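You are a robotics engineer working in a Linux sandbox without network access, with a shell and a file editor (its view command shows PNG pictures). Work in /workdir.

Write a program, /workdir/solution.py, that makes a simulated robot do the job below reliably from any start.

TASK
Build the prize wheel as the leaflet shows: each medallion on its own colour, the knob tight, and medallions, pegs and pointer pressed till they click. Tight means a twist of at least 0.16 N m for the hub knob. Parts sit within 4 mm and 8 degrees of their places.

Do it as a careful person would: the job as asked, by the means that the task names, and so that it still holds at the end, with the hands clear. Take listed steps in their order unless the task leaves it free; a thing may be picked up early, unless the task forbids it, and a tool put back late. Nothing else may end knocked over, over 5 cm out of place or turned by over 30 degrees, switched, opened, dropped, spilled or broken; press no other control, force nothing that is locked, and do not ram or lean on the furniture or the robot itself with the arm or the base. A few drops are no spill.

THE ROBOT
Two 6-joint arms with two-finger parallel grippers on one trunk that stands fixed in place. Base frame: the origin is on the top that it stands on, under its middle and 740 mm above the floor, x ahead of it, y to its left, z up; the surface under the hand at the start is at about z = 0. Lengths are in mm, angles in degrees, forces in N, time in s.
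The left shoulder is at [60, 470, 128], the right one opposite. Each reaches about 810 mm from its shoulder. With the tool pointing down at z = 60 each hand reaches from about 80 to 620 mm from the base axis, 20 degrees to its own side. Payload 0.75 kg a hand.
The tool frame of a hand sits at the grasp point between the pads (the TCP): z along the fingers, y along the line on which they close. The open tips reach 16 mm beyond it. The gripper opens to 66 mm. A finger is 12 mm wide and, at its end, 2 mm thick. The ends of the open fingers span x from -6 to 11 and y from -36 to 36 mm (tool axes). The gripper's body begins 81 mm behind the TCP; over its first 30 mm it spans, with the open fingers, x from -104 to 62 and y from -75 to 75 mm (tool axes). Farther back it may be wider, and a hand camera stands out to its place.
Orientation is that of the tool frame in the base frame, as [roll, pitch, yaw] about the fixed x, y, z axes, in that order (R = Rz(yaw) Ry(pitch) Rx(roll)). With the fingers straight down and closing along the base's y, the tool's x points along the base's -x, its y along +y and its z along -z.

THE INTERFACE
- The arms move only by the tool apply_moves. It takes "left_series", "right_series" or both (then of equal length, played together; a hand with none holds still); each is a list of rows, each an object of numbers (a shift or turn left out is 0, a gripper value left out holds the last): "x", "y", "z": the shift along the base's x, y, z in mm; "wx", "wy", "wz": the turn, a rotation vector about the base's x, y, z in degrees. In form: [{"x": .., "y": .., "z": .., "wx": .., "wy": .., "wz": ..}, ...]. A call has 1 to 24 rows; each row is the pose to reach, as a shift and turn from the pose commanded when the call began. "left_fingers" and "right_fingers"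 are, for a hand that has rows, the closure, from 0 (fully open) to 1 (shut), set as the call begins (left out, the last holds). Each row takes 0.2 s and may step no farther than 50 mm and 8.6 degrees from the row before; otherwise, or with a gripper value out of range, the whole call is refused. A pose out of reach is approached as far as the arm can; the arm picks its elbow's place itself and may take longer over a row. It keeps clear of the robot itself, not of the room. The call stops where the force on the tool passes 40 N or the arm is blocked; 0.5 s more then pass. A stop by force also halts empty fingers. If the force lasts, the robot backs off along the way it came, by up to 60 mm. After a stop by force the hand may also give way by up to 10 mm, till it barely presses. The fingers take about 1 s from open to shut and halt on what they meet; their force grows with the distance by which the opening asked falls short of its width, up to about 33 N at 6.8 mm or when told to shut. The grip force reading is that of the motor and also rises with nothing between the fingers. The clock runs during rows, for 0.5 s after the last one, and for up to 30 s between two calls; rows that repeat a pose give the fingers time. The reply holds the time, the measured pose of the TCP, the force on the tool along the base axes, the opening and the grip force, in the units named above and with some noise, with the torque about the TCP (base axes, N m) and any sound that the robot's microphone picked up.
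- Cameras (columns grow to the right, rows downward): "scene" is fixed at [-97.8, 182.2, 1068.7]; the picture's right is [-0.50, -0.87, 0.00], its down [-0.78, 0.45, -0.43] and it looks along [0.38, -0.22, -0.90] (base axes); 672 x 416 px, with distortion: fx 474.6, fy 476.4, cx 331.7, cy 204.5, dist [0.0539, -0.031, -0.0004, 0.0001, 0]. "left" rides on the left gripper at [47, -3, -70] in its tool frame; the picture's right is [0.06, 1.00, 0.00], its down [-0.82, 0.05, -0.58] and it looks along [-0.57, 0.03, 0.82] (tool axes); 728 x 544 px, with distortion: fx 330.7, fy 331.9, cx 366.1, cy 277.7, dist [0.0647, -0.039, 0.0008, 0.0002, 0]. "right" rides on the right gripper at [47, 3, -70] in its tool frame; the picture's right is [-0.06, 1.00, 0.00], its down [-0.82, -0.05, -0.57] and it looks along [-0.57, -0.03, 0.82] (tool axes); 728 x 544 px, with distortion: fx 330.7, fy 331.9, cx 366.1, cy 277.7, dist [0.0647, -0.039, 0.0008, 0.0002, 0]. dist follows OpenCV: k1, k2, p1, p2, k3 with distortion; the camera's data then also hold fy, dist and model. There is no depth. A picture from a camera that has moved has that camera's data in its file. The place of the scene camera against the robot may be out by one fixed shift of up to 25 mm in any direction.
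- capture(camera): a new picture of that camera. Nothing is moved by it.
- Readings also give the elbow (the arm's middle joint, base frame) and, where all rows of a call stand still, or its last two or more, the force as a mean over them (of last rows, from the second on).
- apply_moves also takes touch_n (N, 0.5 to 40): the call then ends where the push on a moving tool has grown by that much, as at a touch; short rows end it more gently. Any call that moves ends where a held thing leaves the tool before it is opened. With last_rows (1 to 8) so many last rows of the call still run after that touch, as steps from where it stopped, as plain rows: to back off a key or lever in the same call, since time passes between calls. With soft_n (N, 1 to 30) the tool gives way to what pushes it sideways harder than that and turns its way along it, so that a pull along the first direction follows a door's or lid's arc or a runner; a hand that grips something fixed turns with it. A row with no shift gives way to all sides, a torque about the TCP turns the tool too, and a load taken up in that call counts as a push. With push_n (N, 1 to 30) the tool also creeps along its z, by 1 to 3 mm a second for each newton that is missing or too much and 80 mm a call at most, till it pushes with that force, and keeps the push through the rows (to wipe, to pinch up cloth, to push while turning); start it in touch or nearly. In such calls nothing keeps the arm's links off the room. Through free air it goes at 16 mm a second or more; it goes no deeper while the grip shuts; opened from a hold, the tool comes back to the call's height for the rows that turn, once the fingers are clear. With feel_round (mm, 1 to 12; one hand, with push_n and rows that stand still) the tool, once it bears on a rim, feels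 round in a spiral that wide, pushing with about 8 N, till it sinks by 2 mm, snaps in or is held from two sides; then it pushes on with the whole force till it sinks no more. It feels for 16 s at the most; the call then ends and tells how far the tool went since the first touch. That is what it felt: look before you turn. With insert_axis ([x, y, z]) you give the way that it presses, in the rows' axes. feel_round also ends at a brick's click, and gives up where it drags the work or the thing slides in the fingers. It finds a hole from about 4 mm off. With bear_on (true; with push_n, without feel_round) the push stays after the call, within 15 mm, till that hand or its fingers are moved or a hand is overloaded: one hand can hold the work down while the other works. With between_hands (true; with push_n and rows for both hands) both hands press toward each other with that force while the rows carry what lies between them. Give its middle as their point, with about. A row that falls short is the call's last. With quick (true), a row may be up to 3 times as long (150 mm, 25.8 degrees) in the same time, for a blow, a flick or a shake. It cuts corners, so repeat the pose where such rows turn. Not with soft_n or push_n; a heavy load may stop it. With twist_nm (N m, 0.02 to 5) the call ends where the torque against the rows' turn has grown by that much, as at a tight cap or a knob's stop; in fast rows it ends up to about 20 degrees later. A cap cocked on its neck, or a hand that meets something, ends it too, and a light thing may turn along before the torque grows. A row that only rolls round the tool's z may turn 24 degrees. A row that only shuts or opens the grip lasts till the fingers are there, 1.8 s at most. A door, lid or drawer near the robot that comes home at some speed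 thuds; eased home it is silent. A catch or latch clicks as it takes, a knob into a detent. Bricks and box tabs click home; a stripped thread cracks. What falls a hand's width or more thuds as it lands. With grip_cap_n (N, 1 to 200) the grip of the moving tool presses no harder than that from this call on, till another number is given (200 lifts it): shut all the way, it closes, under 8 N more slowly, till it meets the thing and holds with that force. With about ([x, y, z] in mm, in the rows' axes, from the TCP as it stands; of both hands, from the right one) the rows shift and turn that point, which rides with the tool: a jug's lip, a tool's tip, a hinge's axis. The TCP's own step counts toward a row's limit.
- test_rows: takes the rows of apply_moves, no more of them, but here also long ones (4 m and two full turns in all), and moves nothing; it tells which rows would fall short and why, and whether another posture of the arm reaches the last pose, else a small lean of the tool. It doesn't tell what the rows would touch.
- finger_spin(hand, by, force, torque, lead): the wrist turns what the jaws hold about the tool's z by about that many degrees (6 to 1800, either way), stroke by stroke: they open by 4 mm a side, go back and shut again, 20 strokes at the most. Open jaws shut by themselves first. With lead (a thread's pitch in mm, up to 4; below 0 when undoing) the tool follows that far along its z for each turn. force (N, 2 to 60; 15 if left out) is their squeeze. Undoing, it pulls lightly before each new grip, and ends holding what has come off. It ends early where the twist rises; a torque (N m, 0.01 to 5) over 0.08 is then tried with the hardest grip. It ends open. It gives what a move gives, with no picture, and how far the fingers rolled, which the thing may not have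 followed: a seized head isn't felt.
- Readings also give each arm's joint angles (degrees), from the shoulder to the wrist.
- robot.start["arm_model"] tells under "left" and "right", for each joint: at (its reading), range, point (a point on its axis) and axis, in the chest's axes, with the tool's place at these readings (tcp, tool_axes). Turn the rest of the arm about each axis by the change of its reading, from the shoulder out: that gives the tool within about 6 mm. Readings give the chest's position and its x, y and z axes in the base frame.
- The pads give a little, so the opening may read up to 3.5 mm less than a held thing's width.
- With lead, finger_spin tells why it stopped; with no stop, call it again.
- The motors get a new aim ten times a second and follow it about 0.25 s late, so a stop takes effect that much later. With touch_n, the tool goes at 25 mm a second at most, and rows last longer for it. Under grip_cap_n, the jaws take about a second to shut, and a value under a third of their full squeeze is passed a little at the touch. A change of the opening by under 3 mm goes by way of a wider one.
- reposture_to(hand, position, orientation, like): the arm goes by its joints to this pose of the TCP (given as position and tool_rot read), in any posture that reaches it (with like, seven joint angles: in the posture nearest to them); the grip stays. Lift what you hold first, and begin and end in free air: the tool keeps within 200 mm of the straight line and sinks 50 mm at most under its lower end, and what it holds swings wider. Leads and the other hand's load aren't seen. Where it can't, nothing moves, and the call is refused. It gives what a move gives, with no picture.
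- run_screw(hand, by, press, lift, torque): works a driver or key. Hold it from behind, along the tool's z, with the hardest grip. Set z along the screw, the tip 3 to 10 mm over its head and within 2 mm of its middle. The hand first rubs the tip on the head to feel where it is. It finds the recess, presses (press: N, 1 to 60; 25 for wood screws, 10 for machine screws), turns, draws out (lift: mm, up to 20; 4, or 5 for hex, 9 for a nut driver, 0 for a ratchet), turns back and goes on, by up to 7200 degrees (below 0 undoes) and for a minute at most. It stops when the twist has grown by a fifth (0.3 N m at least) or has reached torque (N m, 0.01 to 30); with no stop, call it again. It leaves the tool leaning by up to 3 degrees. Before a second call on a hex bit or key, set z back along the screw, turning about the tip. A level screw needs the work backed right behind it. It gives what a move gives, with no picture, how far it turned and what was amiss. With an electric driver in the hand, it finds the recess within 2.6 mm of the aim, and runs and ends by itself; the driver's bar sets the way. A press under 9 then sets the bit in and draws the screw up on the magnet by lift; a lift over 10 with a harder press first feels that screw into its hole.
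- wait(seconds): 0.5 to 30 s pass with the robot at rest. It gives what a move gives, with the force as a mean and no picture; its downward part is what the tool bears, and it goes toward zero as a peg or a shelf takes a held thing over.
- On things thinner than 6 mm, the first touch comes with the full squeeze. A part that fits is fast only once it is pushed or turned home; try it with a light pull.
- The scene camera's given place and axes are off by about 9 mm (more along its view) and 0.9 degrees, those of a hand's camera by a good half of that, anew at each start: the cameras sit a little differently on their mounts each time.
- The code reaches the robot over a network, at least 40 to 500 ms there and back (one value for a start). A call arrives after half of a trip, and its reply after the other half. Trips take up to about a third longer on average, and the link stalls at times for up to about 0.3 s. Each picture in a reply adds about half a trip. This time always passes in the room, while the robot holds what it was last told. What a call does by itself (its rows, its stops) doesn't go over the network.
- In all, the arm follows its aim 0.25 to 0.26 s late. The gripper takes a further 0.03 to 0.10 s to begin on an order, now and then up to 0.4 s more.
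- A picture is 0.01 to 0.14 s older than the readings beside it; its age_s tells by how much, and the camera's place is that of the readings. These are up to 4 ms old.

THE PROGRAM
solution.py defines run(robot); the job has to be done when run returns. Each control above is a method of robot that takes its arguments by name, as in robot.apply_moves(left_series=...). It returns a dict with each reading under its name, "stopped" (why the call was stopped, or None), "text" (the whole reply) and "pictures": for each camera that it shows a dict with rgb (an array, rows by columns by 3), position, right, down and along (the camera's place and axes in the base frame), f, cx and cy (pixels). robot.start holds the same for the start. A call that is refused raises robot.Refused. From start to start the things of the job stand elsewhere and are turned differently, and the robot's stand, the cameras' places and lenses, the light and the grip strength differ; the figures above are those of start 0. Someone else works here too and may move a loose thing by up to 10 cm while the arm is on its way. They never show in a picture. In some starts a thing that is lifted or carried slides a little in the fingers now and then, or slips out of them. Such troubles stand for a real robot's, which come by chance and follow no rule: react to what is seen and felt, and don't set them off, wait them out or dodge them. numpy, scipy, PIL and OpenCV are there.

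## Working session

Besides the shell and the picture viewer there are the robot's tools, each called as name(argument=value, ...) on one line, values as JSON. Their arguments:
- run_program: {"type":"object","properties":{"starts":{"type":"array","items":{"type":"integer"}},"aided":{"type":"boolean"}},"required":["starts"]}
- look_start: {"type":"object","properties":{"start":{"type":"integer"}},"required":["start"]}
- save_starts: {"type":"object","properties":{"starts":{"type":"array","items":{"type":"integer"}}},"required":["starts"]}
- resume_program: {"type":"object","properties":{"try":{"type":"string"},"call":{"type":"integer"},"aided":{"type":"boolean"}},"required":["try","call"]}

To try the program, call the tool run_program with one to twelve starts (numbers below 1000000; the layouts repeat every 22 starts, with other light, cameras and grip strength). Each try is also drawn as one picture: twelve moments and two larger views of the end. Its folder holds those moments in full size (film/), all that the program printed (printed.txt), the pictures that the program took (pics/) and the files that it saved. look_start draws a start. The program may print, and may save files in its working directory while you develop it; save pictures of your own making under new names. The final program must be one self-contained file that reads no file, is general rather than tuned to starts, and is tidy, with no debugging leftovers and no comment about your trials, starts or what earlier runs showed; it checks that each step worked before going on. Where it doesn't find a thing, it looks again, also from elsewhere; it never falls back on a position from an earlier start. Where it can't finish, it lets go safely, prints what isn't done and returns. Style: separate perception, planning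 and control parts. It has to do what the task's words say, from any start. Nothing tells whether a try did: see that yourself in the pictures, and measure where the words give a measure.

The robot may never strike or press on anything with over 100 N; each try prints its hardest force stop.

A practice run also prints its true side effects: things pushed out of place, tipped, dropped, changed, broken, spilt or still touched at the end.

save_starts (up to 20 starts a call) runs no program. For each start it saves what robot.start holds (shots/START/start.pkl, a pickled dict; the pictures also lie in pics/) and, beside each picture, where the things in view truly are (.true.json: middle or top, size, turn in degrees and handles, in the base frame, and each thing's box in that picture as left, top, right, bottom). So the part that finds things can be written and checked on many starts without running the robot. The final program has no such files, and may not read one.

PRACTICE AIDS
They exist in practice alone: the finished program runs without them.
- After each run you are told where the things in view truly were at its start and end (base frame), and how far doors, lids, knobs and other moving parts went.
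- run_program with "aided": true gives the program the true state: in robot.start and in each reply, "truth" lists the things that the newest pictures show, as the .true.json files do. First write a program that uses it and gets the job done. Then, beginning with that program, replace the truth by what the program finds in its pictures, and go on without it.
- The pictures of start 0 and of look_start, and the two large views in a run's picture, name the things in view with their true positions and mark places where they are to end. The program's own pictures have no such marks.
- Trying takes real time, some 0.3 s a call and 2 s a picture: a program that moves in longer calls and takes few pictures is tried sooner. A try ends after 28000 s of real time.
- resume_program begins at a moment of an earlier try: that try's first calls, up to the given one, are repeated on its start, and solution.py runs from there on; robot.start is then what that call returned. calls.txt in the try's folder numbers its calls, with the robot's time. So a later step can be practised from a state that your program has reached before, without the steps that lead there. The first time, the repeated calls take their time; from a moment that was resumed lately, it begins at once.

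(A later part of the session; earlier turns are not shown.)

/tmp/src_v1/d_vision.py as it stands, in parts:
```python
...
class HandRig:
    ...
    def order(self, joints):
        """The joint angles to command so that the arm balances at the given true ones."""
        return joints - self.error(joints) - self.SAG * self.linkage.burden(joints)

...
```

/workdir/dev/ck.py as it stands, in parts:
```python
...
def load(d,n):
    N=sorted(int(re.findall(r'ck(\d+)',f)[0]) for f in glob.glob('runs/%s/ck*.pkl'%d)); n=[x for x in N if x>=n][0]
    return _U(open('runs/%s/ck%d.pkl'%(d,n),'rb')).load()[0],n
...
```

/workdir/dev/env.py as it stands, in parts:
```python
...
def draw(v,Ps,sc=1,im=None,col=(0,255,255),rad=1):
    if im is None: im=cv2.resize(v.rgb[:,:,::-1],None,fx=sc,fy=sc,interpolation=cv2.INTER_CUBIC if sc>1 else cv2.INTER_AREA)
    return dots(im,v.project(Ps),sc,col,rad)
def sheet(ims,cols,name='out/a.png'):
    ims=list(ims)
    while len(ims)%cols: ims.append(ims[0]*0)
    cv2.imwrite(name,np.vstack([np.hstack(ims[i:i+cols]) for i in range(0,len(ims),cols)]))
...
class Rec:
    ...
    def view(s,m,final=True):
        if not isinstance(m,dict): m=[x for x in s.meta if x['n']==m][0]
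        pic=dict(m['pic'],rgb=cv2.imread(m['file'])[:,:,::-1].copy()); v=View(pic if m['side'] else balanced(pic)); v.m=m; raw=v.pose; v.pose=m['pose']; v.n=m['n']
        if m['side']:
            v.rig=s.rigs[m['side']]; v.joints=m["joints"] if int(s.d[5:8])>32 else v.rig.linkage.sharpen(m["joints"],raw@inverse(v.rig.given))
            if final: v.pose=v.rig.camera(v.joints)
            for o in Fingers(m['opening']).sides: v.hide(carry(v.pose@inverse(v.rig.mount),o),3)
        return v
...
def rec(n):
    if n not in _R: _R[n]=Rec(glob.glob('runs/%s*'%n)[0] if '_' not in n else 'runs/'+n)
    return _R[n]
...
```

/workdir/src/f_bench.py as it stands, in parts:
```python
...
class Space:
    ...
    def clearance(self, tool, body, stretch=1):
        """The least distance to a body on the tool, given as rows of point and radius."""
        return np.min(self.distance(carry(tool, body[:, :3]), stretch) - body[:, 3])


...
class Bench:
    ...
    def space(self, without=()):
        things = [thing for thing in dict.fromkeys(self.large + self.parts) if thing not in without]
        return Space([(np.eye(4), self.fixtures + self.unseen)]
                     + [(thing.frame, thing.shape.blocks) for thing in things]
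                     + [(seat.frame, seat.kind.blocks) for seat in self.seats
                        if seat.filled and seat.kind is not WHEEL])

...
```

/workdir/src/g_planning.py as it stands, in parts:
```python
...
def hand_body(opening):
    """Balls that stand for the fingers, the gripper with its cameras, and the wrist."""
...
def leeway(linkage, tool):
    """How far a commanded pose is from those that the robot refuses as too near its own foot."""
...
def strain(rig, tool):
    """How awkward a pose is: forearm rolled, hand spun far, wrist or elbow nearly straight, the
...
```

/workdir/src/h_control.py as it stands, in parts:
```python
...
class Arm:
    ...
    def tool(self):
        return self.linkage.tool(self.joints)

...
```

```bash
cd /workdir; cat src/f_bench.py; cat dev/hook.py
```

```text
# =============================================================================================
# Perception, fourth part: what is known about the bench and about the part in the hand.
# =============================================================================================

class Setback(Exception):
    """A step did not go as planned."""
    weight = 1


class Surprise(Setback):
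    """A closer look calls for a new plan."""
    weight = .5


class Obstruction(Setback):
    """An arm ran into something."""
    weight = 3


class Absence(Setback):
    """A search from many sides has not found what is needed."""
    weight = 4


class Space:
    """The table and the obstacles on it, given as pairs of a frame and its blocks."""

    def __init__(self, groups):
        rows = [(inverse(frame @ block.frame @ pose(UP * block.height / 2))[:3],
                 (block.half_x, block.half_y, block.height / 2), block.corner)
                for frame, blocks in groups for block in blocks]
        self.frames, self.halves, self.corners = map(np.float32, zip(*rows))

    def distance(self, points, stretch=1):
        """From each point to the nearest obstacle, negative inside, with heights stretched."""
        beyond = np.abs(self.frames[..., :3] @ np.float32(points).T + self.frames[..., 3:])
        x, y, z = (beyond - self.halves[..., None]).transpose(1, 0, 2)
        corner = self.corners[:, None]
        aside = self.joined(x + corner, y + corner) - corner
        return np.minimum(self.joined(aside, z * stretch).min(0), points[:, 2] * stretch)

    @staticmethod
    def joined(a, b):
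        return np.where(np.minimum(a, b) > 0, np.sqrt(a * a + b * b), np.maximum(a, b))

    def clearance(self, tool, body, stretch=1):
        """The least distance to a body on the tool, given as rows of point and radius."""
        return np.min(self.distance(carry(tool, body[:, :3]), stretch) - body[:, 3])


@dataclass(eq=False)
class Seat:
    """The place of a part on its holder, the base or the wheel."""
    kind: Kind
    holder: Thing
    place: np.ndarray
    entry: float  # how far above its place the part begins to fit closely
    guides: list  # shapes on the holder, with their places, that show where the seat is
    lead: float = 0.0  # how far a thinner tip stands out above the entry
    lean: float = 20.0  # the hand's best lean
    clicks: bool = False
    filled: bool = False

    @property
    def frame(self):
        return self.holder.frame @ self.place

    def expected(self):
        turn = 3 if isinstance(self.holder.shape, Wheel) else 1
        return Estimate(self.holder.frame, variances(3, 3, 1.5, .5, .5, turn)).at(self.place)

    def sighted(self, view, estimate):
        """An estimate of the seat with what a picture adds; its share is 0 if that is nothing.

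        A piece of the base's outline can mislead, so a surprise there needs a guide's support."""
        holder = replace(estimate, share=0).loosened(view.pose, WOBBLE).at(inverse(self.place))
        fit = recognise(view, self.holder.shape, holder.frame, holder.covariance)
        if fit:
            found, supported = self.guided(view, holder.updated(fit))
            surprise = length(gap(found.frame, estimate.frame)[:3])
            if supported or surprise < 3 or isinstance(self.holder.shape, Wheel):
                return found
        return self.guided(view, holder)[0]

    def guided(self, view, holder):
        """The seat's estimate from its holder's and from the guides, and whether any was seen."""
        supported = False
        for shape, place in self.guides:
            guide = holder.at(place).loosened(holder.frame @ place, .7, .7, .3, .1, .1, .1)
            if in_sight(view, shape, guide.frame) > 60:
                guide = guide.refined(view, shape, 10)
                trace("guide", shape, view, guide, holder.at(place))  # DEV
                if guide.share > .35:
                    holder, supported = guide.at(inverse(place)), True
        return holder.at(self.place), supported


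class Bench:
    """The large things, the loose parts, and the seats in the leaflet's steps."""

    def __init__(self, things, shoulders):
        self.base, self.tray, self.wheel, self.wheel_tray, self.leaflet = self.large = things
        self.shoulders, self.candidates, self.refuted = shoulders, [self.wheel], []
        self.fixtures = [drum((0, 0, 0), 48, 130), drum((0, 0, 0), 35, 600)]
        for foot in shoulders * [1, 1, 0]:
            self.fixtures += [drum(foot, 108, 22), drum(foot, 72, 160)]
        wall, lamp = self.leaflet.frame[0, 3] + 175, shoulders[0, 1] + 140  # behind and left of the table
        self.fixtures += [Block(pose([wall + 200, 0, 0]), 200, 900, 900),
                          Block(pose([0, lamp + 200, 0]), 900, 200, 900)]
        self.unseen = [Block(np.eye(4), 900, 900, SPACER.height)]  # till the parts are found
        axle, sockets = (AXLE, AXLE_AT), [pose(top - 8 * UP) for top in WHEEL.sockets]
        self.steps = [
            [Seat(BEARING, self.base, AXLE_AT, 42, [axle], lead=10)],
            [Seat(WHEEL, self.base, shifted(AXLE_AT, 12 * UP), 30, [(BEARING, AXLE_AT), axle],
                  lead=10, lean=0)],
            [Seat(KNOB, self.wheel, pose(33 * UP), 7, [], lean=0)],
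            [Seat(kind, self.wheel, pose(top - 7 * UP), 7, [], clicks=True)
             for kind, top in zip(MEDALLIONS, WHEEL.rings)],
            [Seat(PEG, self.wheel, place, 8, [(SOCKET, place)], clicks=True) for place in sockets],
            [Seat(SPACER, self.base, POST_AT, 68, [(POST, POST_AT)], lead=1)],
            [Seat(POINTER, self.base, POST_AT @ level(58 * UP, 180), 10, [(SPACER, POST_AT)],
                  lead=1, lean=10, clicks=True)]]
        self.seats = sum(self.steps, [])

    @property
    def mounted(self):
        return self.steps[1][0].filled

    @property
    def due(self):
        """The empty seats of the first step that has any."""
        return next(filter(None, ([seat for seat in step if not seat.filled] for step in self.steps)), [])

    @property
    def handles(self):
        """The fitted medallions, by which the wheel can be turned."""
        return [seat for seat in self.seats if seat.filled and seat.kind in MEDALLIONS]

    @property
    def fitted(self):
        return [Thing(seat.kind, seat.frame) for seat in self.seats if seat.filled]

    @property
    def parts(self):
        """Of each kind, the likeliest candidates: as many as are still to be fitted."""
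        wanted = [seat.kind for seat in self.seats if not seat.filled]
        ranked = sorted(self.candidates, key=lambda part: -part.score)
        return [part for kind in dict.fromkeys(wanted)
                for part in [part for part in ranked if part.shape is kind][:wanted.count(kind)]]

    @property
    def scatter(self):
        """The area about the parts tray and the base, in which the parts are looked for first."""
        return Area(self.tray.frame[:3, 3] + [-10, 80, 0], 290, 390)

    @property
    def table(self):
        """The area before the leaflet that the hands can search."""
        return Area(self.leaflet.frame[:3, 3] * [1, 0, 0] - [240, 0, 0], 340, 570)

    def space(self, without=()):
        things = [thing for thing in dict.fromkeys(self.large + self.parts) if thing not in without]
        return Space([(np.eye(4), self.fixtures + self.unseen)]
                     + [(thing.frame, thing.shape.blocks) for thing in things]
                     + [(seat.frame, seat.kind.blocks) for seat in self.seats
                        if seat.filled and seat.kind is not WHEEL])

    def floor(self, points):
        """The points moved up or down to the surface on which a part would rest there."""
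        heights = np.zeros(len(points))
        for plate in (self.tray, self.wheel_tray, self.base):
            local = np.abs(carry(inverse(plate.frame), points))
            heights[np.all(local[:, :2] < plate.shape.size[:2], 1)] = plate.shape.floor
        if self.mounted:
            hub = self.wheel.frame[:3, 3]
            heights[length((points - hub)[:, :2]) < WHEEL.RADIUS] = hub[2] + 8
        return np.c_[points[:, :2], heights]

    def is_open(self, spot):
        """Tells if a spot lies in the open, not under the leaflet or the robot."""
        return self.space().distance(spot[None] + 100 * UP)[0] > 0

    def floor_map(self, area):
        cells = area.cells(4)
        return self.floor(cells.reshape(-1, 3)).reshape(cells.shape)

    def move(self, thing, frame):
        """Notes where a large thing lies; the base and the wheel on it move together."""
        frame = level([*frame[:2, 3], thing.frame[2, 3]], heading(frame[:, 0]))
        if self.mounted and thing is self.base:
            self.wheel.frame = frame @ inverse(thing.frame) @ self.wheel.frame
        if self.mounted and thing is self.wheel:
            self.base.frame = shifted(self.base.frame, gap(frame, thing.frame)[:3])
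        thing.frame = frame

    def review(self, view, held=None):
        """Follows the large things in the scene camera's picture. Returns those that were moved."""
        moved = []
        for thing in self.large:
            near, far = (recognise(view, thing.shape, thing.frame, variances(way, way, 1, .1, .1, turn))
                         for way, turn in ((2, 1), (50, 90 if thing is self.wheel else 15)))
            fit = far if far and (not near or far.matched > 1.2 * near.matched) else near
            if fit and thing is not held:
                change = gap(fit.frame, thing.frame)
                if length(change[:2]) + abs(change[5]) > 7:
                    moved.append(thing)
                    self.move(thing, fit.frame)
        return moved

    def relocate(self, views, thing):
        """Follows the base or the wheel in a hand's pictures. The loose wheel may lie tilted."""
        loose = thing is self.wheel and not self.mounted
        doubt = variances(40, 40, (12, 8, 8) if loose else (1, .5, .5), 60 if thing is self.wheel else 15)
        fits = filter(None, (recognise(view, thing.shape, thing.frame, doubt) for view in views))
        fit = max(fits, key=lambda fit: fit.matched, default=None)
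        if fit and loose:
            thing.frame = fit.frame
        elif fit:
            self.move(thing, fit.frame)

    def fill(self, seat, part):
        seat.filled = True
        self.candidates.remove(part)
        self.reshape_wheel()

    def empty(self, seat):
        seat.filled = False
        self.candidates.append(Thing(seat.kind, seat.frame))
        self.reshape_wheel()

    def reshape_wheel(self):
        fitted = [(carry(seat.place, UP * seat.kind.height), seat.kind.radius + 1)
                  for seat in self.seats if seat.filled and seat.holder is self.wheel]
        self.wheel.shape = Wheel(fitted) if fitted else WHEEL

    def take_stock(self, views, area):
        """Puts what the pictures show in an area in place of the candidates there."""
        wanted, self.unseen = {seat.kind for seat in self.seats if not seat.filled}, []
        space = self.space([part for part in self.candidates if part is not self.wheel])
        found = detect(views, [kind for kind in KINDS if kind in wanted], self.floor_map(area), space)
        found = [part for part in found if not self.is_fitting(part)]
        for part, other in itertools.product(found, self.refuted):
            if part.shape is other.shape and length(offset(part.frame, other.frame)[:5]) < 20:
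                part.score *= .75
        for part in self.candidates:
            shown = sum(visible(view, part.middle[None], space)[0] for view in views)
            if part is self.wheel or shown < 2 or not area.holds(part.middle):
                found.append(part)
        self.candidates = distinct(found, self.fitted)

    def adopt(self, views, kind, spot):
        """Adds a part that close pictures of a spot show for sure. Tells if there is one."""
        spots = [np.r_[spot[:2], floor] for floor in np.unique(self.floor(spot + spokes(8) * 10)[:, 2])]
        for merit, frame in sorted(scrutinise(views, kind, spots) if views else (), key=lambda way: -way[0]):
            part, faceless = Thing(kind, frame), kind in MEDALLIONS and frame[2, 2] < -.85
            if merit < .64:
                break
            if self.is_new(part) and merit + (.43 if faceless else locate(views, kind, frame, 0)[0]) > 1.18:
                part.frame = settled(kind, frame, self.floor(part.middle[None])[0, 2])
                trace("adopt", part, merit)  # DEV
                self.candidates = distinct([part, *self.candidates], [])
                return True
        return False

    def is_fitting(self, part):
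        """Tells if what looks like a part is sunk in the wheel, and so just a ring or socket of it."""
        body = part.shape.blocks[0]
        core = carry(part.frame @ body.frame, [UP * body.height / 2])
        room = Space([(self.wheel.frame, WHEEL.blocks)]).distance(core)[0]
        return room < min(body.half_x, body.height / 2) - 4

    def disentangle(self, part):
        """Shifts a lying part, which may be seen a little off, out of what it seems to overlap."""
        def cost(shift):
            return length(shift) - 10 * min(space.distance(flanks + shift, 4).min(), 0)

        space, corners = self.space([part]), carry(part.frame, part.shape.corners)
        flanks = corners[corners[:, 2] > part.middle[2] - 2]
        if abs(part.frame[2, 2]) < .3:
            part.frame = shifted(part.frame, min(grid(range(-5, 6), range(-5, 6)), key=cost))

    def is_new(self, part):
        known = self.fitted + [other for other in self.parts if other.score > .55]
        return not self.is_fitting(part) and all(length(part.middle - other.middle) > other.shape.radius + 4
                                                 for other in known)


@dataclass
class Area:
    """A rectangle of the table."""
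    middle: np.ndarray
    half_x: float
    half_y: float

    def cells(self, pitch):
        xs, ys = (np.arange(-half, half + 1, pitch) for half in (self.half_x, self.half_y))
        return (grid(xs, ys) + [*self.middle[:2], 0]).reshape(len(xs), len(ys), 3)

    def holds(self, point):
        """Tells if a point lies well inside."""
        return np.all(np.abs(point - self.middle)[:2] + 50 < (self.half_x, self.half_y))


def examined(view, part):
    """A close look at a part that should rest as it was seen before: its estimate, or None."""
    def fitted(start):
        score, frame = max((locate([view], kind, turned(start, UP * turn, part.middle), 10)
                            for turn in turns), key=lambda option: option[0])
        if start[2, 2] < -.7 and kind in MEDALLIONS:  # upside down, its colour hardly shows
            score, frame = .4, start
        guess = Estimate(frame, np.eye(6) / 100).loosened(
            pose(carry(frame, UP * kind.height / 2)), 1.5, 1.5, 1.2, tilt, tilt, 7)
        return score, guess.refined(view, kind, 10)

    kind, lying = part.shape, abs(part.frame[2, 2]) < .9
    if kind is WHEEL:
        expected = Estimate(part.frame, variances(4, 4, 2, .7, .7, 4))
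        fit = recognise(view, WHEEL, expected.frame, expected.covariance)
        return fit and expected.updated(fit)
    turns, tilt = range(-20, 21, 10) if lying or kind is POINTER else [0], 7 if lying else 1
    score, estimate = fitted(part.frame)
    if kind is PEG and lying:  # from afar, its ends are easily confused
        rival_score, rival = fitted(turned(part.frame, UP * 180, carry(part.frame, UP * kind.pinch)))
        if rival_score / 3 + rival.share > score / 3 + estimate.share + .06:
            score, estimate = rival_score, rival
    trace("examined", part, view, score, estimate)  # DEV
    return estimate if score > .35 and score + estimate.share > .85 else None


class Hold:
    """How a part sits in the fingers: its pose in the tool frame."""

    SEATED = (.8, .3, .8, .7, 3, 2)
    SLIPPED = (3.5, .3, 3.5, 1, 10, 5)

    def __init__(self, part, grasp, frame):
        self.part, self.grasp, self.arm = part, grasp, grasp.arm
        axis, pinched = frame[:3, 2], carry(frame, grasp.key.pinch(part.shape))
        clamped = turned(frame, swing(axis, axis * ([0, 1, 0] if grasp.key.twist else [1, 0, 1])), pinched)
        self.taken = self.guess = self.frame = shifted(clamped, pinched * [0, -1, 0])

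    @property
    def firm(self):
        return self.arm.holds(self.grasp.key.width(self.part.shape))

    @property
    def key(self):
        """The key of the grasp, changed if the part has swivelled far between the fingers."""
        key, pitch = self.grasp.key, heading(self.frame[[2, 0], 2] * -1)
        return key if key.twist or abs(wrap(pitch - key.pitch)) <= 16 else key._replace(pitch=round(pitch, -1))

    @property
    def load(self):
        corners = carry(self.frame, self.part.shape.corners[::3])
        return np.c_[corners, np.zeros(len(corners))]

    def suits(self, grasp):
        return abs(wrap(self.key.pitch - grasp.key.pitch)) <= 15

    def bringing(self, tool, target):
        """The pose near `tool` in which the hand has the part at a target."""
        return brought(tool, tool @ self.frame, target, self.part.shape)

    def sight(self, view):
        """Measures the part in a picture, then hides it there.

        The stouter it is and the farther it seems to have swivelled, the plainer that has to show."""
        def fitted(frame, doubt, count, swivel=0):
            guess = Estimate(turned(tool @ frame, tool[:3, 1] * swivel, self.arm.tip), np.eye(6) / 100)
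            return guess.loosened(tool @ pose(GRIP), doubt).refined(view, kind, count)

        def merit(estimate):
            return estimate.share - length(gap(estimate.frame, tool @ self.taken)[3:]) * kind.radius / 4000

        tool, kind = self.arm.tool, self.part.shape
        seated, rivals = fitted(self.guess, self.SEATED, 4), [fitted(self.guess, self.SLIPPED, 16)]
        if merit(seated) < .65 and kind is not WHEEL:
            rivals += [fitted(self.taken, self.SLIPPED, 8, swivel) for swivel in range(-60, 61, 20)]
        slipped = max(rivals, key=merit)
        trace("hold", self, view, seated, slipped)  # DEV
        self.frame = inverse(tool) @ seated.frame
        if merit(slipped) > merit(seated) + .075:
            self.guess = self.frame = inverse(tool) @ slipped.frame
        for corners, _ in kind.solids:
            view.hide_solid(carry(tool @ self.frame, corners))

# ---------------- DEV ----------------
import pickle, time, os, traceback, resource
np.set_printoptions(suppress=True,precision=2,linewidth=220)
VIEWS=[]; FITS=[]; T0=time.time(); LOGF=None
def log(*a):
    global LOGF
    LOGF=LOGF or open('log.txt','w'); print(*a,file=LOGF,flush=True)
def r1(x): return str(np.round(np.asarray(x,float),1).tolist()).replace(',','')
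STD=('clock','left_','right_','chest','left joints','right joints')
class Halt(BaseException): pass
class Spy:
    def __init__(s,robot): s.r=robot; s.start=robot.start; s.Refused=robot.Refused; s.n=0; s.truth=robot.start.get('truth'); s.t=0; s.all=list(s.truth or []); s.start0={k:v for k,v in robot.start.items() if k!='pictures'}; s.clock=0
    def __getattr__(s,k):
        def f(**a):
            if os.path.exists('/workdir/HALT'): raise Halt()
            t=time.time(); s.n+=1; r=getattr(s.r,k)(**a); s.t+=time.time()-t
            if r.get('truth'): s.truth=r['truth']
            if k=='capture': s.pic=r['pictures'][a['camera']]; log(f'#{s.n} capture',a['camera']); return r
            side=a.get('hand') or ('left' if 'left_series' in a else 'right'); s.clock=r.get('clock',s.clock)
            o={x[-7:]:(np.round(y,2).tolist() if not isinstance(y,str) else y) for x,y in a.items() if 'series' not in x}
            ex=[l for l in r['text'].split('\n') if l and not l.startswith(STD+('stops so',))]; ex=[l[:170] for l in ex]
            if side+'_position' in r: log(f'#{s.n}',side[0],len(a.get(side+'_series',[])),o or '','t',r['clock'],r1(r[side+'_position']),'f',r1(r[side+'_wrist_force']),'tq',r[side+'_torque'][2],'op',r[side+'_opening'],ex or '')
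            else: log(f'#{s.n}',k,r['text'])
            return r
        return f
def true_of(kind,frame):
    c=carry(frame,UP*kind.height/2+[20*(kind is POINTER),0,0]); L=[t for t in SPY.truth or [] if t['name'].endswith(kind.name)]
    if not L: return ''
    t=min(L,key=lambda t:length(t['centre']-c)); return 'ERR %s tilt %d/%d'%(r1(c-t['centre']),np.degrees(np.arccos(np.clip(frame[2,2],-1,1))),t['tilt'])
def keep(tag,kind,est): FITS.append((SPY.n,tag,kind.name,est.frame,est.share))
def trace(tag,*a):
    if tag=='sight': sh,g,f,d=a; log('   sight',type(sh).__name__,'doubt %.1f m %.0f sh %.2f'%(d,f.matched,f.share),r1(gap(f.frame,g)))
    elif tag=='fingers': log('   fingers %.2f'%a[1].share)
    elif tag=='follow': arm,q=a; log('      miss',r1(gap(arm.tool,arm.linkage.tool(q))[:3]),'q',q.round(0))
    elif tag=='play': pass
    elif tag=='look':
        arm,v=a; v.n=SPY.n; VIEWS.append(dict(n=SPY.n,pic={k:x for k,x in SPY.pic.items() if k!='rgb'},side=arm and arm.side,joints=v.joints,opening=arm and arm.opening,pose=v.pose,mount=arm and arm.rig.mount,truth=SPY.truth))
    elif tag=='guide': k,v,g,p=a; keep(tag,k,g); log('   guide',k.name,'%.2f'%g.share,r1(gap(g.frame,p.frame)[:3]))
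    elif tag=='examined': p,v,sc,e=a; keep(tag,p.shape,e); log('  EXAM %.2f %.2f'%(sc,e.share),r1(gap(e.frame,p.frame)),true_of(p.shape,e.frame))
    elif tag=='closer': p,e=a; keep(tag,p.shape,e); log('  CLOSER %.2f'%e.share,r1(gap(e.frame,p.frame)),true_of(p.shape,e.frame))
    elif tag=='confirm': p,e,g=a; keep(tag,p.shape,e); log('  CONFIRM %.2f'%e.share,r1(gap(e.frame,g.frame)),true_of(p.shape,e.frame))
    elif tag=='hold':
        h,v,s1,s2=a; k=h.part.shape; keep('seated',k,s1); keep('slipped',k,s2); I=inverse(h.arm.tool); FITS.append((SPY.n,'guess',k.name,h.arm.tool@h.guess,0))
        log('  HOLD %.2f'%s1.share,r1(gap(I@s1.frame,h.guess)[:5]),'%.2f'%s2.share,r1(gap(I@s2.frame,h.guess)[:5]),true_of(k,s1.frame))
    elif tag=='line_up': h,t,w=a; log('  LINE way',r1(w),'target',r1(t.frame[:3,3]),'sh %.2f'%t.share)
    elif tag=='leg':
        p,l,t=a; log('LEG #%d'%SPY.n,p.shape.name,r1(p.middle),'up %.1f cost %.1f'%(p.frame[2,2],l.cost),tuple(l.take.key),'y %.0f roll %.2f'%(carry(inverse(l.take.tool),p.middle)[1],l.take.tool[2,1]),'op',l.take.opening,l.give.opening,'seat' if l.stop.seat else 'stage %.1f'%l.stop.frame[2,2],r1(l.stop.frame[:3,3]),'turn %.0f'%t)
    elif tag=='checkpoint':
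        checkpoint(a[0],a[1][0].kind.name)
        if a[1][0].kind is BEARING:
            for p in a[0].bench.candidates: log('  PART',p.shape.name,'%.2f'%p.score,r1(p.middle),'up %.1f'%p.frame[2,2],'' if p in a[0].bench.parts else 'spare')
        if UNTIL and UNTIL(a[0]): raise Halt()
    elif tag=='setback':
        log('SETBACK #%d'%SPY.n,a[0],'' if isinstance(a[0],(Setback,SPY.Refused)) else traceback.format_exc()); SB.append(SPY.n); print('   at',SPY.n)
        if len(SB)>=MAXSB: raise Halt()
    elif tag=='pointer':
        r=SPY.r.capture(camera='scene'); SPY.n+=1; VIEWS.append(dict(n=SPY.n,side=None,truth=r.get('truth'))); log('  POINTER',a[0],[t for t in r.get('truth') or [] if 'pointer' in t['name']])
    elif tag=='adopt': p,m=a; log('  ADOPT',p.shape.name,'%.2f'%m,r1(p.middle),r1(p.frame[:3,2]),true_of(p.shape,p.frame))
    elif tag=='sink': log('      sink left %.1f push %.1f'%a)
    elif tag=='settle': log('      settle',r1(a[0]))
    else: log('  ',tag,*a)
RESUME=None; UNTIL=None; SB=[]; MAXSB=12
class _P(pickle.Pickler):
    def persistent_id(s,o):
        if isinstance(o,Spy): return 'SPY'
        if o is SPY.Refused: return 'SPY.Refused'
        return s.names.get(id(o))
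class _U(pickle.Unpickler):
    def persistent_load(s,n): return eval(n,globals())
def checkpoint(job,name=''):
    G=globals(); me=Job.__module__
    with open(f'ck{SPY.n}.pkl','wb') as f:
        p=_P(f); p.names={id(v):k for k,v in G.items() if k not in('job','SPY') and ((isinstance(v,type) or callable(v)) and getattr(v,'__module__',0)==me or type(v).__module__==me)}
        for i,m in enumerate(MEDALLIONS): p.names[id(m)]=f'MEDALLIONS[{i}]'
        p.dump((job,SPY.all,SPY.start0))
    log('CHECKPOINT',SPY.n,name,'real %.0f cpu %.0f'%(time.time()-T0,time.process_time()))
def main(job):
    for task in (job.build, job.recover, lambda: job.persist(lambda setbacks: job.withdraw())):
        try: task()
        except (Setback, SPY.Refused) as setback: print("gave up:", setback)
    print(job.arrears())
def run(robot):
    global SPY,job
    SPY=Spy(robot); job=None
    try:
        if RESUME:
            job,SPY.all,SPY.start0=_U(open('/workdir/runs/%s/ck%d.pkl'%RESUME[:2],'rb')).load(); SPY.n=RESUME[-1]
            Job.orient=lambda self: None
            if not hasattr(job.bench,'fixtures'): job.bench.fixtures=job.bench.robot
            if not hasattr(job,'tight'): job.tight=True
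            for a in job.arms:
                if not hasattr(a,'clicks'): a.clicks=(a.side=='left')*sum(s.filled and s.clicks for s in job.bench.seats)
        else: job=Job(SPY)
        main(job); print('DONE')
    except Halt: print('HALTED')
    except Exception: log(traceback.format_exc()); print(traceback.format_exc()[-700:])
    finally:
        print('calls',SPY.n,'real %.0f robot %.0f cpu %.0f mem %d'%(time.time()-T0,SPY.t,time.process_time(),resource.getrusage(0).ru_maxrss/1000))
        checkpoint(job,'end')
        pickle.dump(dict(views=VIEWS,fits=FITS,start=SPY.start0,rigs={a.side:(a.rig.given,a.rig.values) for a in job.arms},marks={}),open('log.pkl','wb'))
```

```bash
cd /workdir; grep -A1 -E "^#208 " runs/061_start78/log.txt | cut -c1-200; cat dev/ck.py dev/env.py; cat dev/pf.py; grep -B6 -A5 "meet the robot" runs/056_start233/log.txt | cut -c1-230;  grep -B6 -A5 "meet the robot" runs/052_start3/log.txt | cut -c1-230; python3 dev/pf.py 2 1 061_start78 240 254 243
```

```text
#208 r 5 {'fingers': 0.0} t 415.0 [-51.5 -378.2 111.0] f [6.2 -1.9 -2.7] tq 0.05 op 65.4 ["right hand out of reach, approached as far as the arm can: row 5 (row 5: the arm would meet the robot's body;
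      miss [10.4 6.5 4.3] q [156. -22. 139.  -9.  82.  24.]
import re
class _U(pickle.Unpickler):
    def persistent_load(s,n): return None if n.startswith('SPY') else eval(n,globals())
def load(d,n):
    N=sorted(int(re.findall(r'ck(\d+)',f)[0]) for f in glob.glob('runs/%s/ck*.pkl'%d)); n=[x for x in N if x>=n][0]
    return _U(open('runs/%s/ck%d.pkl'%(d,n),'rb')).load()[0],n
class Refused(Exception): pass
import os
os.environ['OMP_NUM_THREADS']=os.environ['OPENBLAS_NUM_THREADS']='1'
import glob,pickle,time,json,sys
for _f in sorted(glob.glob('/workdir/src/*.py')): exec(compile(open(_f).read(),_f,'exec'))
np.set_printoptions(suppress=True,precision=2,linewidth=200)
def dots(im,px,sc,col=(0,255,255),rad=1):
    for u in px:
        if abs(u).max()<2000: cv2.circle(im,tuple(np.round(((u+.5)*sc-.5)*8).astype(int).tolist()),int(8*rad),col,-1,cv2.LINE_AA,3)
    return im
def draw(v,Ps,sc=1,im=None,col=(0,255,255),rad=1):
    if im is None: im=cv2.resize(v.rgb[:,:,::-1],None,fx=sc,fy=sc,interpolation=cv2.INTER_CUBIC if sc>1 else cv2.INTER_AREA)
    return dots(im,v.project(Ps),sc,col,rad)
def sheet(ims,cols,name='out/a.png'):
    ims=list(ims)
    while len(ims)%cols: ims.append(ims[0]*0)
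    cv2.imwrite(name,np.vstack([np.hstack(ims[i:i+cols]) for i in range(0,len(ims),cols)]))
def trace(*a): pass
class Rec:
    def __init__(s,d):
        s.d=d; s.D=D=pickle.load(open(d+'/log.pkl','rb')); st=D['start']; s.marks=D['marks']; s.rigs={}
        for k,(g,v) in D['rigs'].items(): s.rigs[k]=HandRig(Linkage(st['arm_model'][k],st['chest position']),g); s.rigs[k].values[:len(v)]=v
        s.meta=D['views']; F=sorted([f for f in glob.glob(d+'/pics/*.png')],key=lambda f:int(os.path.basename(f).split('_')[0]))
        for m,f in zip(s.meta,F[-len(s.meta):] if len(F)>=len(s.meta) else F[3:]): m['file']=f
    def view(s,m,final=True):
        if not isinstance(m,dict): m=[x for x in s.meta if x['n']==m][0]
        pic=dict(m['pic'],rgb=cv2.imread(m['file'])[:,:,::-1].copy()); v=View(pic if m['side'] else balanced(pic)); v.m=m; raw=v.pose; v.pose=m['pose']; v.n=m['n']
        if m['side']:
            v.rig=s.rigs[m['side']]; v.joints=m["joints"] if int(s.d[5:8])>32 else v.rig.linkage.sharpen(m["joints"],raw@inverse(v.rig.given))
            if final: v.pose=v.rig.camera(v.joints)
            for o in Fingers(m['opening']).sides: v.hide(carry(v.pose@inverse(v.rig.mount),o),3)
        return v
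    def truth(s):
        T=[]
        for m in s.meta:
            for t in m['truth'] or []:
                if not any(t['name']==u['name'] and length(np.subtract(t['centre'],u['centre']))<4 for u in T): T.append(t)
        return T
def kind_of(t):
    n=t['name']
    for k in KINDS:
        if n.endswith(k.name): return k
def frame_of(t,flip=False):
    k=kind_of(t); c=np.array(t['centre'],float)
    if k is POINTER: return level(c+polar(20,t['yaw'])-UP*9.5,t['yaw']+180)
    A=np.eye(3)
    if t['tilt']>45: A=rot([0,0,t['yaw']+90+180*flip])@rot([0,t['tilt'],0])
    return pose(c,A)@pose(-UP*k.height/2)
def crop(v,c,half,sc,*sets):
    u=v.project(np.array([c]))[0].round().astype(int); M=np.float32([[sc,0,(half-u[0]+.5)*sc-.5],[0,sc,(half-u[1]+.5)*sc-.5]])
    im=cv2.warpAffine(v.rgb[:,:,::-1],M,(int(2*half*sc),)*2,flags=cv2.INTER_CUBIC); im=np.uint8(255*(im/255.)**.75)
    for P,col in zip(sets,((255,255,0),(255,0,255),(0,255,0))): dots(im,v.project(P)-u+half,sc,col,.8)
    return im[::-1,::-1].copy()
def label(im,s,y=12): cv2.putText(im,s,(3,y),0,.4,(0,255,255),1); return im
_R={}
def rec(n):
    if n not in _R: _R[n]=Rec(glob.glob('runs/%s*'%n)[0] if '_' not in n else 'runs/'+n)
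    return _R[n]
SURV='005_start5 005_start21 006_start1 006_start2 006_start6 006_start9 006_start10 006_start12 006_start17 006_start19'.split()
exec(open('dev/env.py').read())
# pf.py cols scale run n... : raw picture files, centre crop
ims=[]; s=float(sys.argv[2])
for n in sys.argv[4:]:
    f=glob.glob('runs/%s/pics/%03d_*.png'%(sys.argv[3],int(n)))[0]; im=cv2.imread(f)[::-1,::-1][150:470,200:520]
    im=cv2.resize(im,None,fx=s,fy=s,interpolation=cv2.INTER_CUBIC); ims.append(label(np.uint8(255*(im/255.)**.75),n))
sheet(ims,int(sys.argv[1]))
#281 capture right
#282 r 6 {'fingers': 0.0} t 537.8 [-108.8 -150.1 194.9] f [4.7 -10.0 -4.8] tq -0.09 op 66.0 
      miss [1.4 1.2 -0.2] q [122.  15.  79.  -8. 106.  37.]
#283 r 8  t 540.0 [-109.0 -151.3 194.3] f [0.6 -2.0 -1.7] tq 0.0 op 66.0 
      settle [1.1 0.0 -0.8]
#284 capture right
#285 r 22  t 542.0 [-102.5 -150.7 255.3] f [1.0 -2.2 -6.5] tq -0.06 op 66.0 ["right hand out of reach, approached as far as the arm can: row 3 (row 3: the arm would meet the robot's body; short by 34.0 mm and 4.0 degrees)"]
SETBACK #286 row 1 steps farther than a row can; nothing moved 
#287 r 3 {'fingers': 0.0} t 543.9 [-78.8 -206.0 211.3] f [-4.6 7.7 3.7] tq 0.05 op 66.0 
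      miss [-0.2 1.6 3.9] q [124.  -4.  99. -10.  95.  39.]
#288 r 8  t 546.1 [-78.5 -207.5 208.9] f [-0.9 2.2 0.5] tq -0.01 op 66.0 
      settle [0.1 0.2 1.5]
#1062 capture right
#1063 r 9 {'fingers': 0.0} t 2156.7 [-114.4 -151.0 207.2] f [4.7 -6.4 -4.3] tq 0.09 op 65.9 
      miss [0.6 0.4 0.7] q [119.  10.  82.  -2. 102.  29.]
#1064 r 8  t 2159.0 [-115.1 -151.4 206.8] f [-1.2 1.4 -0.4] tq 0.03 op 65.9 
      settle [-0.0 0.0 0.2]
#1065 capture right
#1066 r 16 {'fingers': 0.0} t 2160.4 [-115.3 -149.7 244.0] f [3.7 -8.7 -4.0] tq -0.06 op 65.9 ["right hand out of reach, approached as far as the arm can: row 2 (row 2: the arm would meet the robot's body; short by 14.0 mm and 0.0
SETBACK #1066 the right arm was held up
#1067 r 12 {'fingers': 0.0} t 2163.9 [105.6 -181.6 191.4] f [-1.8 -1.2 1.6] tq -0.14 op 65.9 
      miss [-1.1 -0.9 -2.5] q [ 80.  -2. 100.   0.  98.  15.]
#1068 r 8  t 2166.2 [106.5 -180.9 192.6] f [0.0 -1.0 -1.2] tq 0.01 op 65.9 
      settle [-0.2 -0.2 -1.2]Traceback (most recent call last):
  File "/workdir/dev/pf.py", line 7, in <module>
    sheet(ims,int(sys.argv[1]))
    ~~~~~^^^^^^^^^^^^^^^^^^^^^^
  File "<string>", line 16, in sheet
    return _nx.concatenate(arrs, 1, dtype=dtype, casting=casting)
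           ~~~~~~~~~~~~~~~^^^^^^^^^^^^^^^^^^^^^^^^^^^^^^^^^^^^^^^
ValueError: all the input array dimensions except for the concatenation axis must match exactly, but along dimension 0, the array at index 0 has size 266 and the array at index 1 has size 320
```

View /workdir/out/a.png

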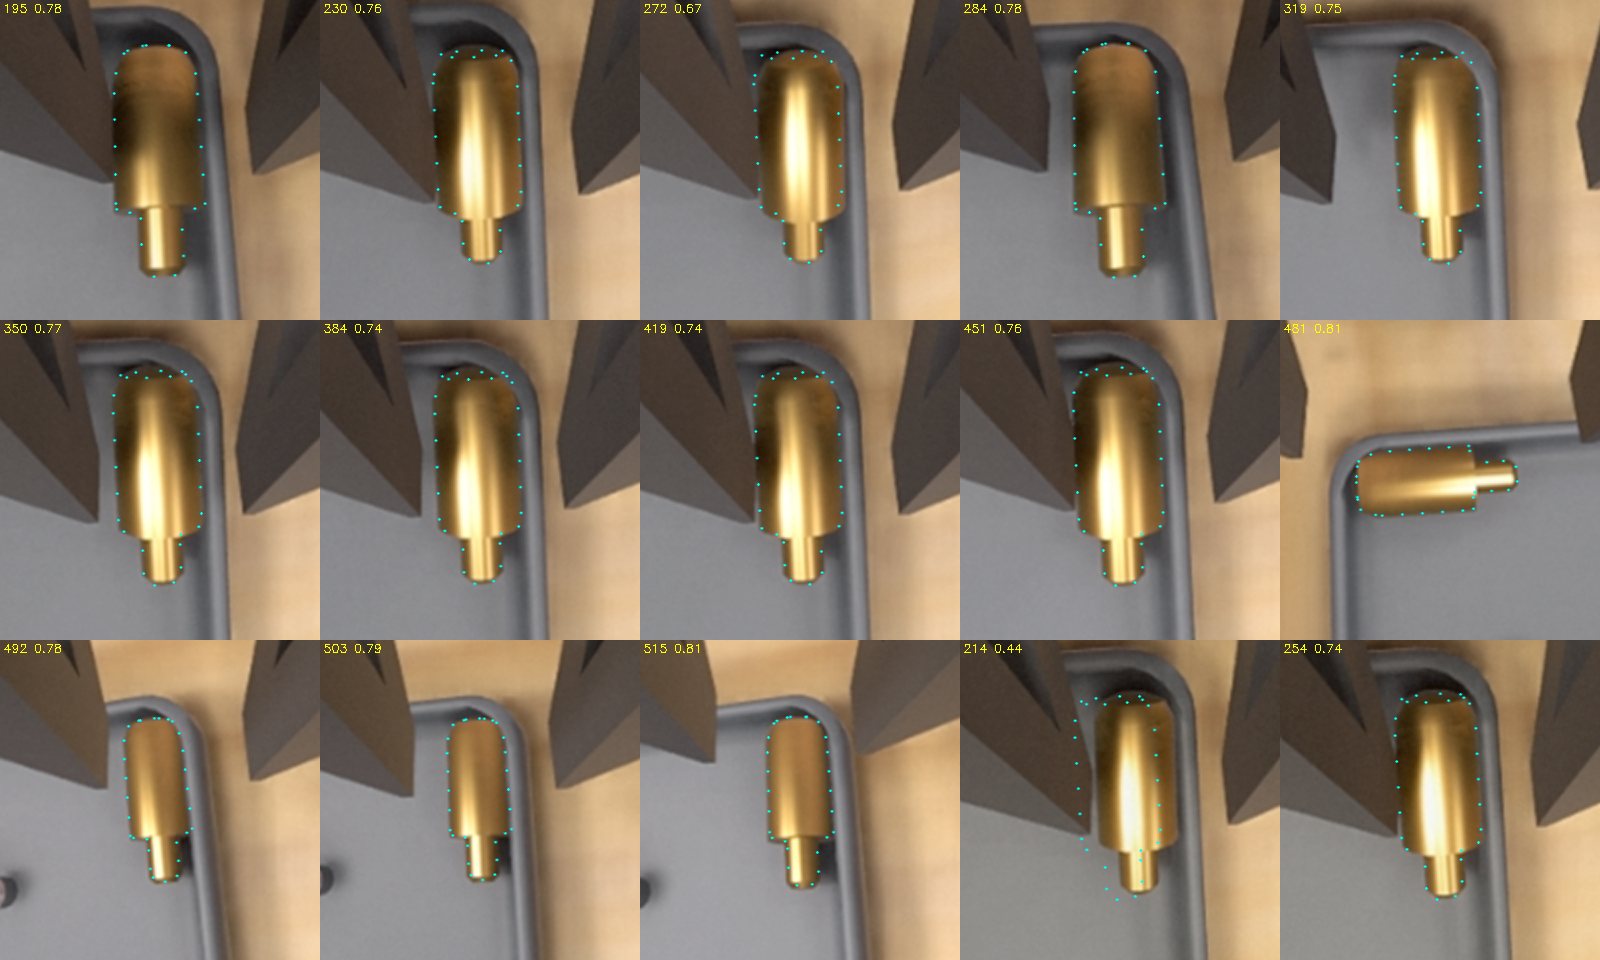

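```bash
cd /workdir; python3 - <<'E'
import cv2,numpy as np,glob
P='runs/061_start78/pics/'
F=sorted(glob.glob(P+'*scene.png')); print(F)
a=[cv2.imread(f) for f in F[-3:][::2]]; b=[cv2.resize(cv2.imread(P+n),(672,502)) for n in('243_right.png','254_right.png')]
cv2.imwrite('out/a.png',np.vstack([np.hstack(a),np.hstack(b)]))
E
cat > dev/t4.py <<'E'
exec(open('dev/env.py').read()); exec(open('dev/ck.py').read())
job,n=load('061_start78',220); b=job.bench; arm=job.arms[1]; L=arm.linkage
for q in ([156,-22,139,-9,82,24],[107,-36,138,9,88,-19]):
    q=np.array(q,float); t=L.tool(q); print(t[:3,3],t[:3,2],strain(arm.rig,t),leeway(L,L.tool(arm.rig.order(q))),b.space().clearance(t,hand_body(66)),L.tool(arm.rig.order(q))[:3,3], arm.rig.order(q))
print(arm.joints,arm.readings,arm.command,leeway(L,L.tool(arm.readings)))
print(L.low,L.high)
E
python3 dev/t4.py; grep -n "def changes" -A22 src/e_parts.py
```

```text
['runs/061_start78/pics/000_scene.png', 'runs/061_start78/pics/004_scene.png', 'runs/061_start78/pics/155_scene.png', 'runs/061_start78/pics/186_scene.png', 'runs/061_start78/pics/239_scene.png', 'runs/061_start78/pics/240_scene.png']
[ -60.96 -382.37  105.6 ] [ 0.36  0.01 -0.93] 0.01032704081632653 24.15696269513343 46.41292190551758 [ -61.12 -386.79  108.18] [155.5  -22.58 138.75  -7.42  82.81  25.5 ]
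[  -8.19 -353.87  149.05] [-0.1  -0.21 -0.97] 0.008571938775510204 40.14490178989398 47.23237228393555 [ -12.57 -355.89  152.96] [106.5  -36.42 137.66  10.72  88.73 -17.5 ]
[148.39 -23.86 138.45  -6.93  82.3   17.75] [147.9  -24.04 138.68  -5.3   83.    19.25] [144.2  -25.22 137.85  -3.95  83.55  16.08] 24.86925030303641
[-175. -104.    2. -175. -105. -175.] [175.  70. 178. 175. 126. 175.]
89:def changes(before, after, cells):
90-    """The cells of a 4 mm map at which two pictures of the scene camera differ, best first."""
91-    old, new = (tone(cv2.GaussianBlur(view.rgb, (0, 0), .8)) for view in (before, after))
92-    change = (new - old) * (before.clear & after.clear)[..., None]
93-    layer = sample(length(change - cv2.GaussianBlur(change, (0, 0), 12)), after.project(cells + 8 * UP))
94-    return peaks(cells, gaussian_filter(layer, 1.8) - gaussian_filter(layer, 6), .06, 11)
95-
96-
97-def right_way_up(view, kind, frame):
98-    """Tells the ends of a stubby part apart: a medallion has a painted cap on a brass foot, and
99-    the knob is bored from below. Positive if a picture agrees with the pose, negative if not."""
100-    def painted(points):
101-        pixels = view.project(carry(frame, points))
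102-        paint, brass = (sample(view.likeness[colour], pixels).mean() for colour in (kind.colour, "brass"))
103-        return (paint - brass) / 255
104-
105-    eye, out, total = carry(inverse(frame), view.eye), spokes(24), 0
106-    for z, side in ((0, -1), (kind.height, 1)):
107-        facing = unit(eye - UP * z)[2] * side > .25
108-        if kind is KNOB and facing:
109-            bore = Edges(out * 4.3 + UP * z, np.cross(UP, out), out)
110-            total -= side * evidence(view, frame, bore, 2)[2].max(1).mean()
111-        if kind in MEDALLIONS:
```

View /workdir/out/a.png

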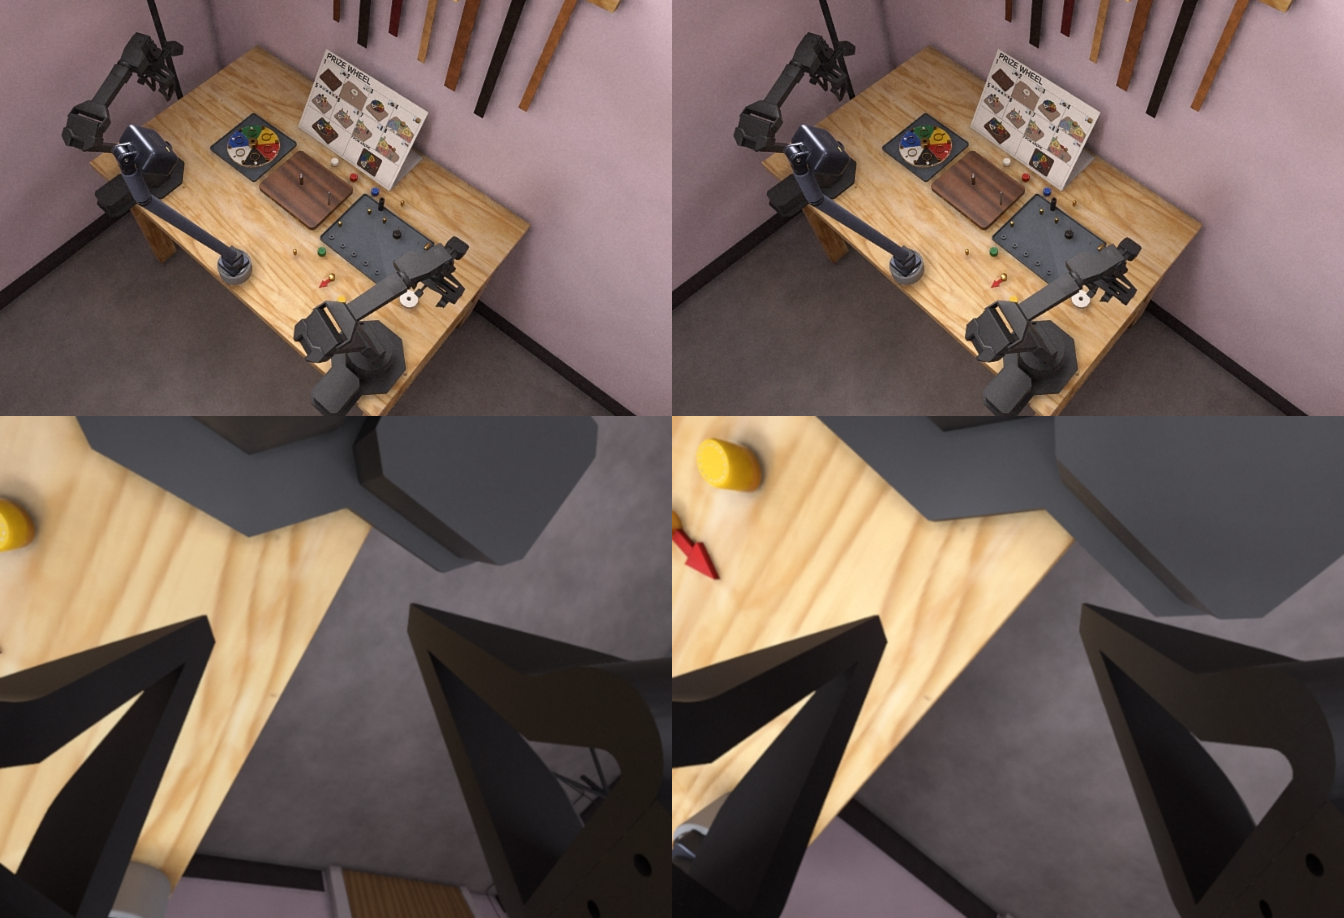

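```bash
cd /workdir; cat > dev/t4.py <<'E'
exec(open('dev/env.py').read()); exec(open('dev/ck.py').read())
job,n=load('061_start78',220); b=job.bench
R=rec('061_start78'); ms=R.meta[-3:]; print([(m['n'],m['side'],m['file']) for m in ms])
ims=[]
def box(c,hx,hy,h):
    t=np.linspace(-1,1,25); P=[]
    for z in (0,h):
        for s in (1,-1): P+=[np.c_[t*hx,t*0+s*hy,t*0+z],np.c_[t*0+s*hx,t*hy,t*0+z]]
    return np.vstack(P)+c
for m in ms:
    v=R.view(m); P=np.vstack([box(f*[1,1,0]+[-135,0,0],70,52,75) for f in (b.shoulders if not m['side'] else b.shoulders[1:])])
    ims.append(cv2.resize(draw(v,P),(700,500)))
sheet(ims,2)
E
python3 dev/t4.py
```

```text
[(204, None, 'runs/061_start78/pics/240_scene.png'), (207, 'right', 'runs/061_start78/pics/243_right.png'), (218, 'right', 'runs/061_start78/pics/254_right.png')]
```

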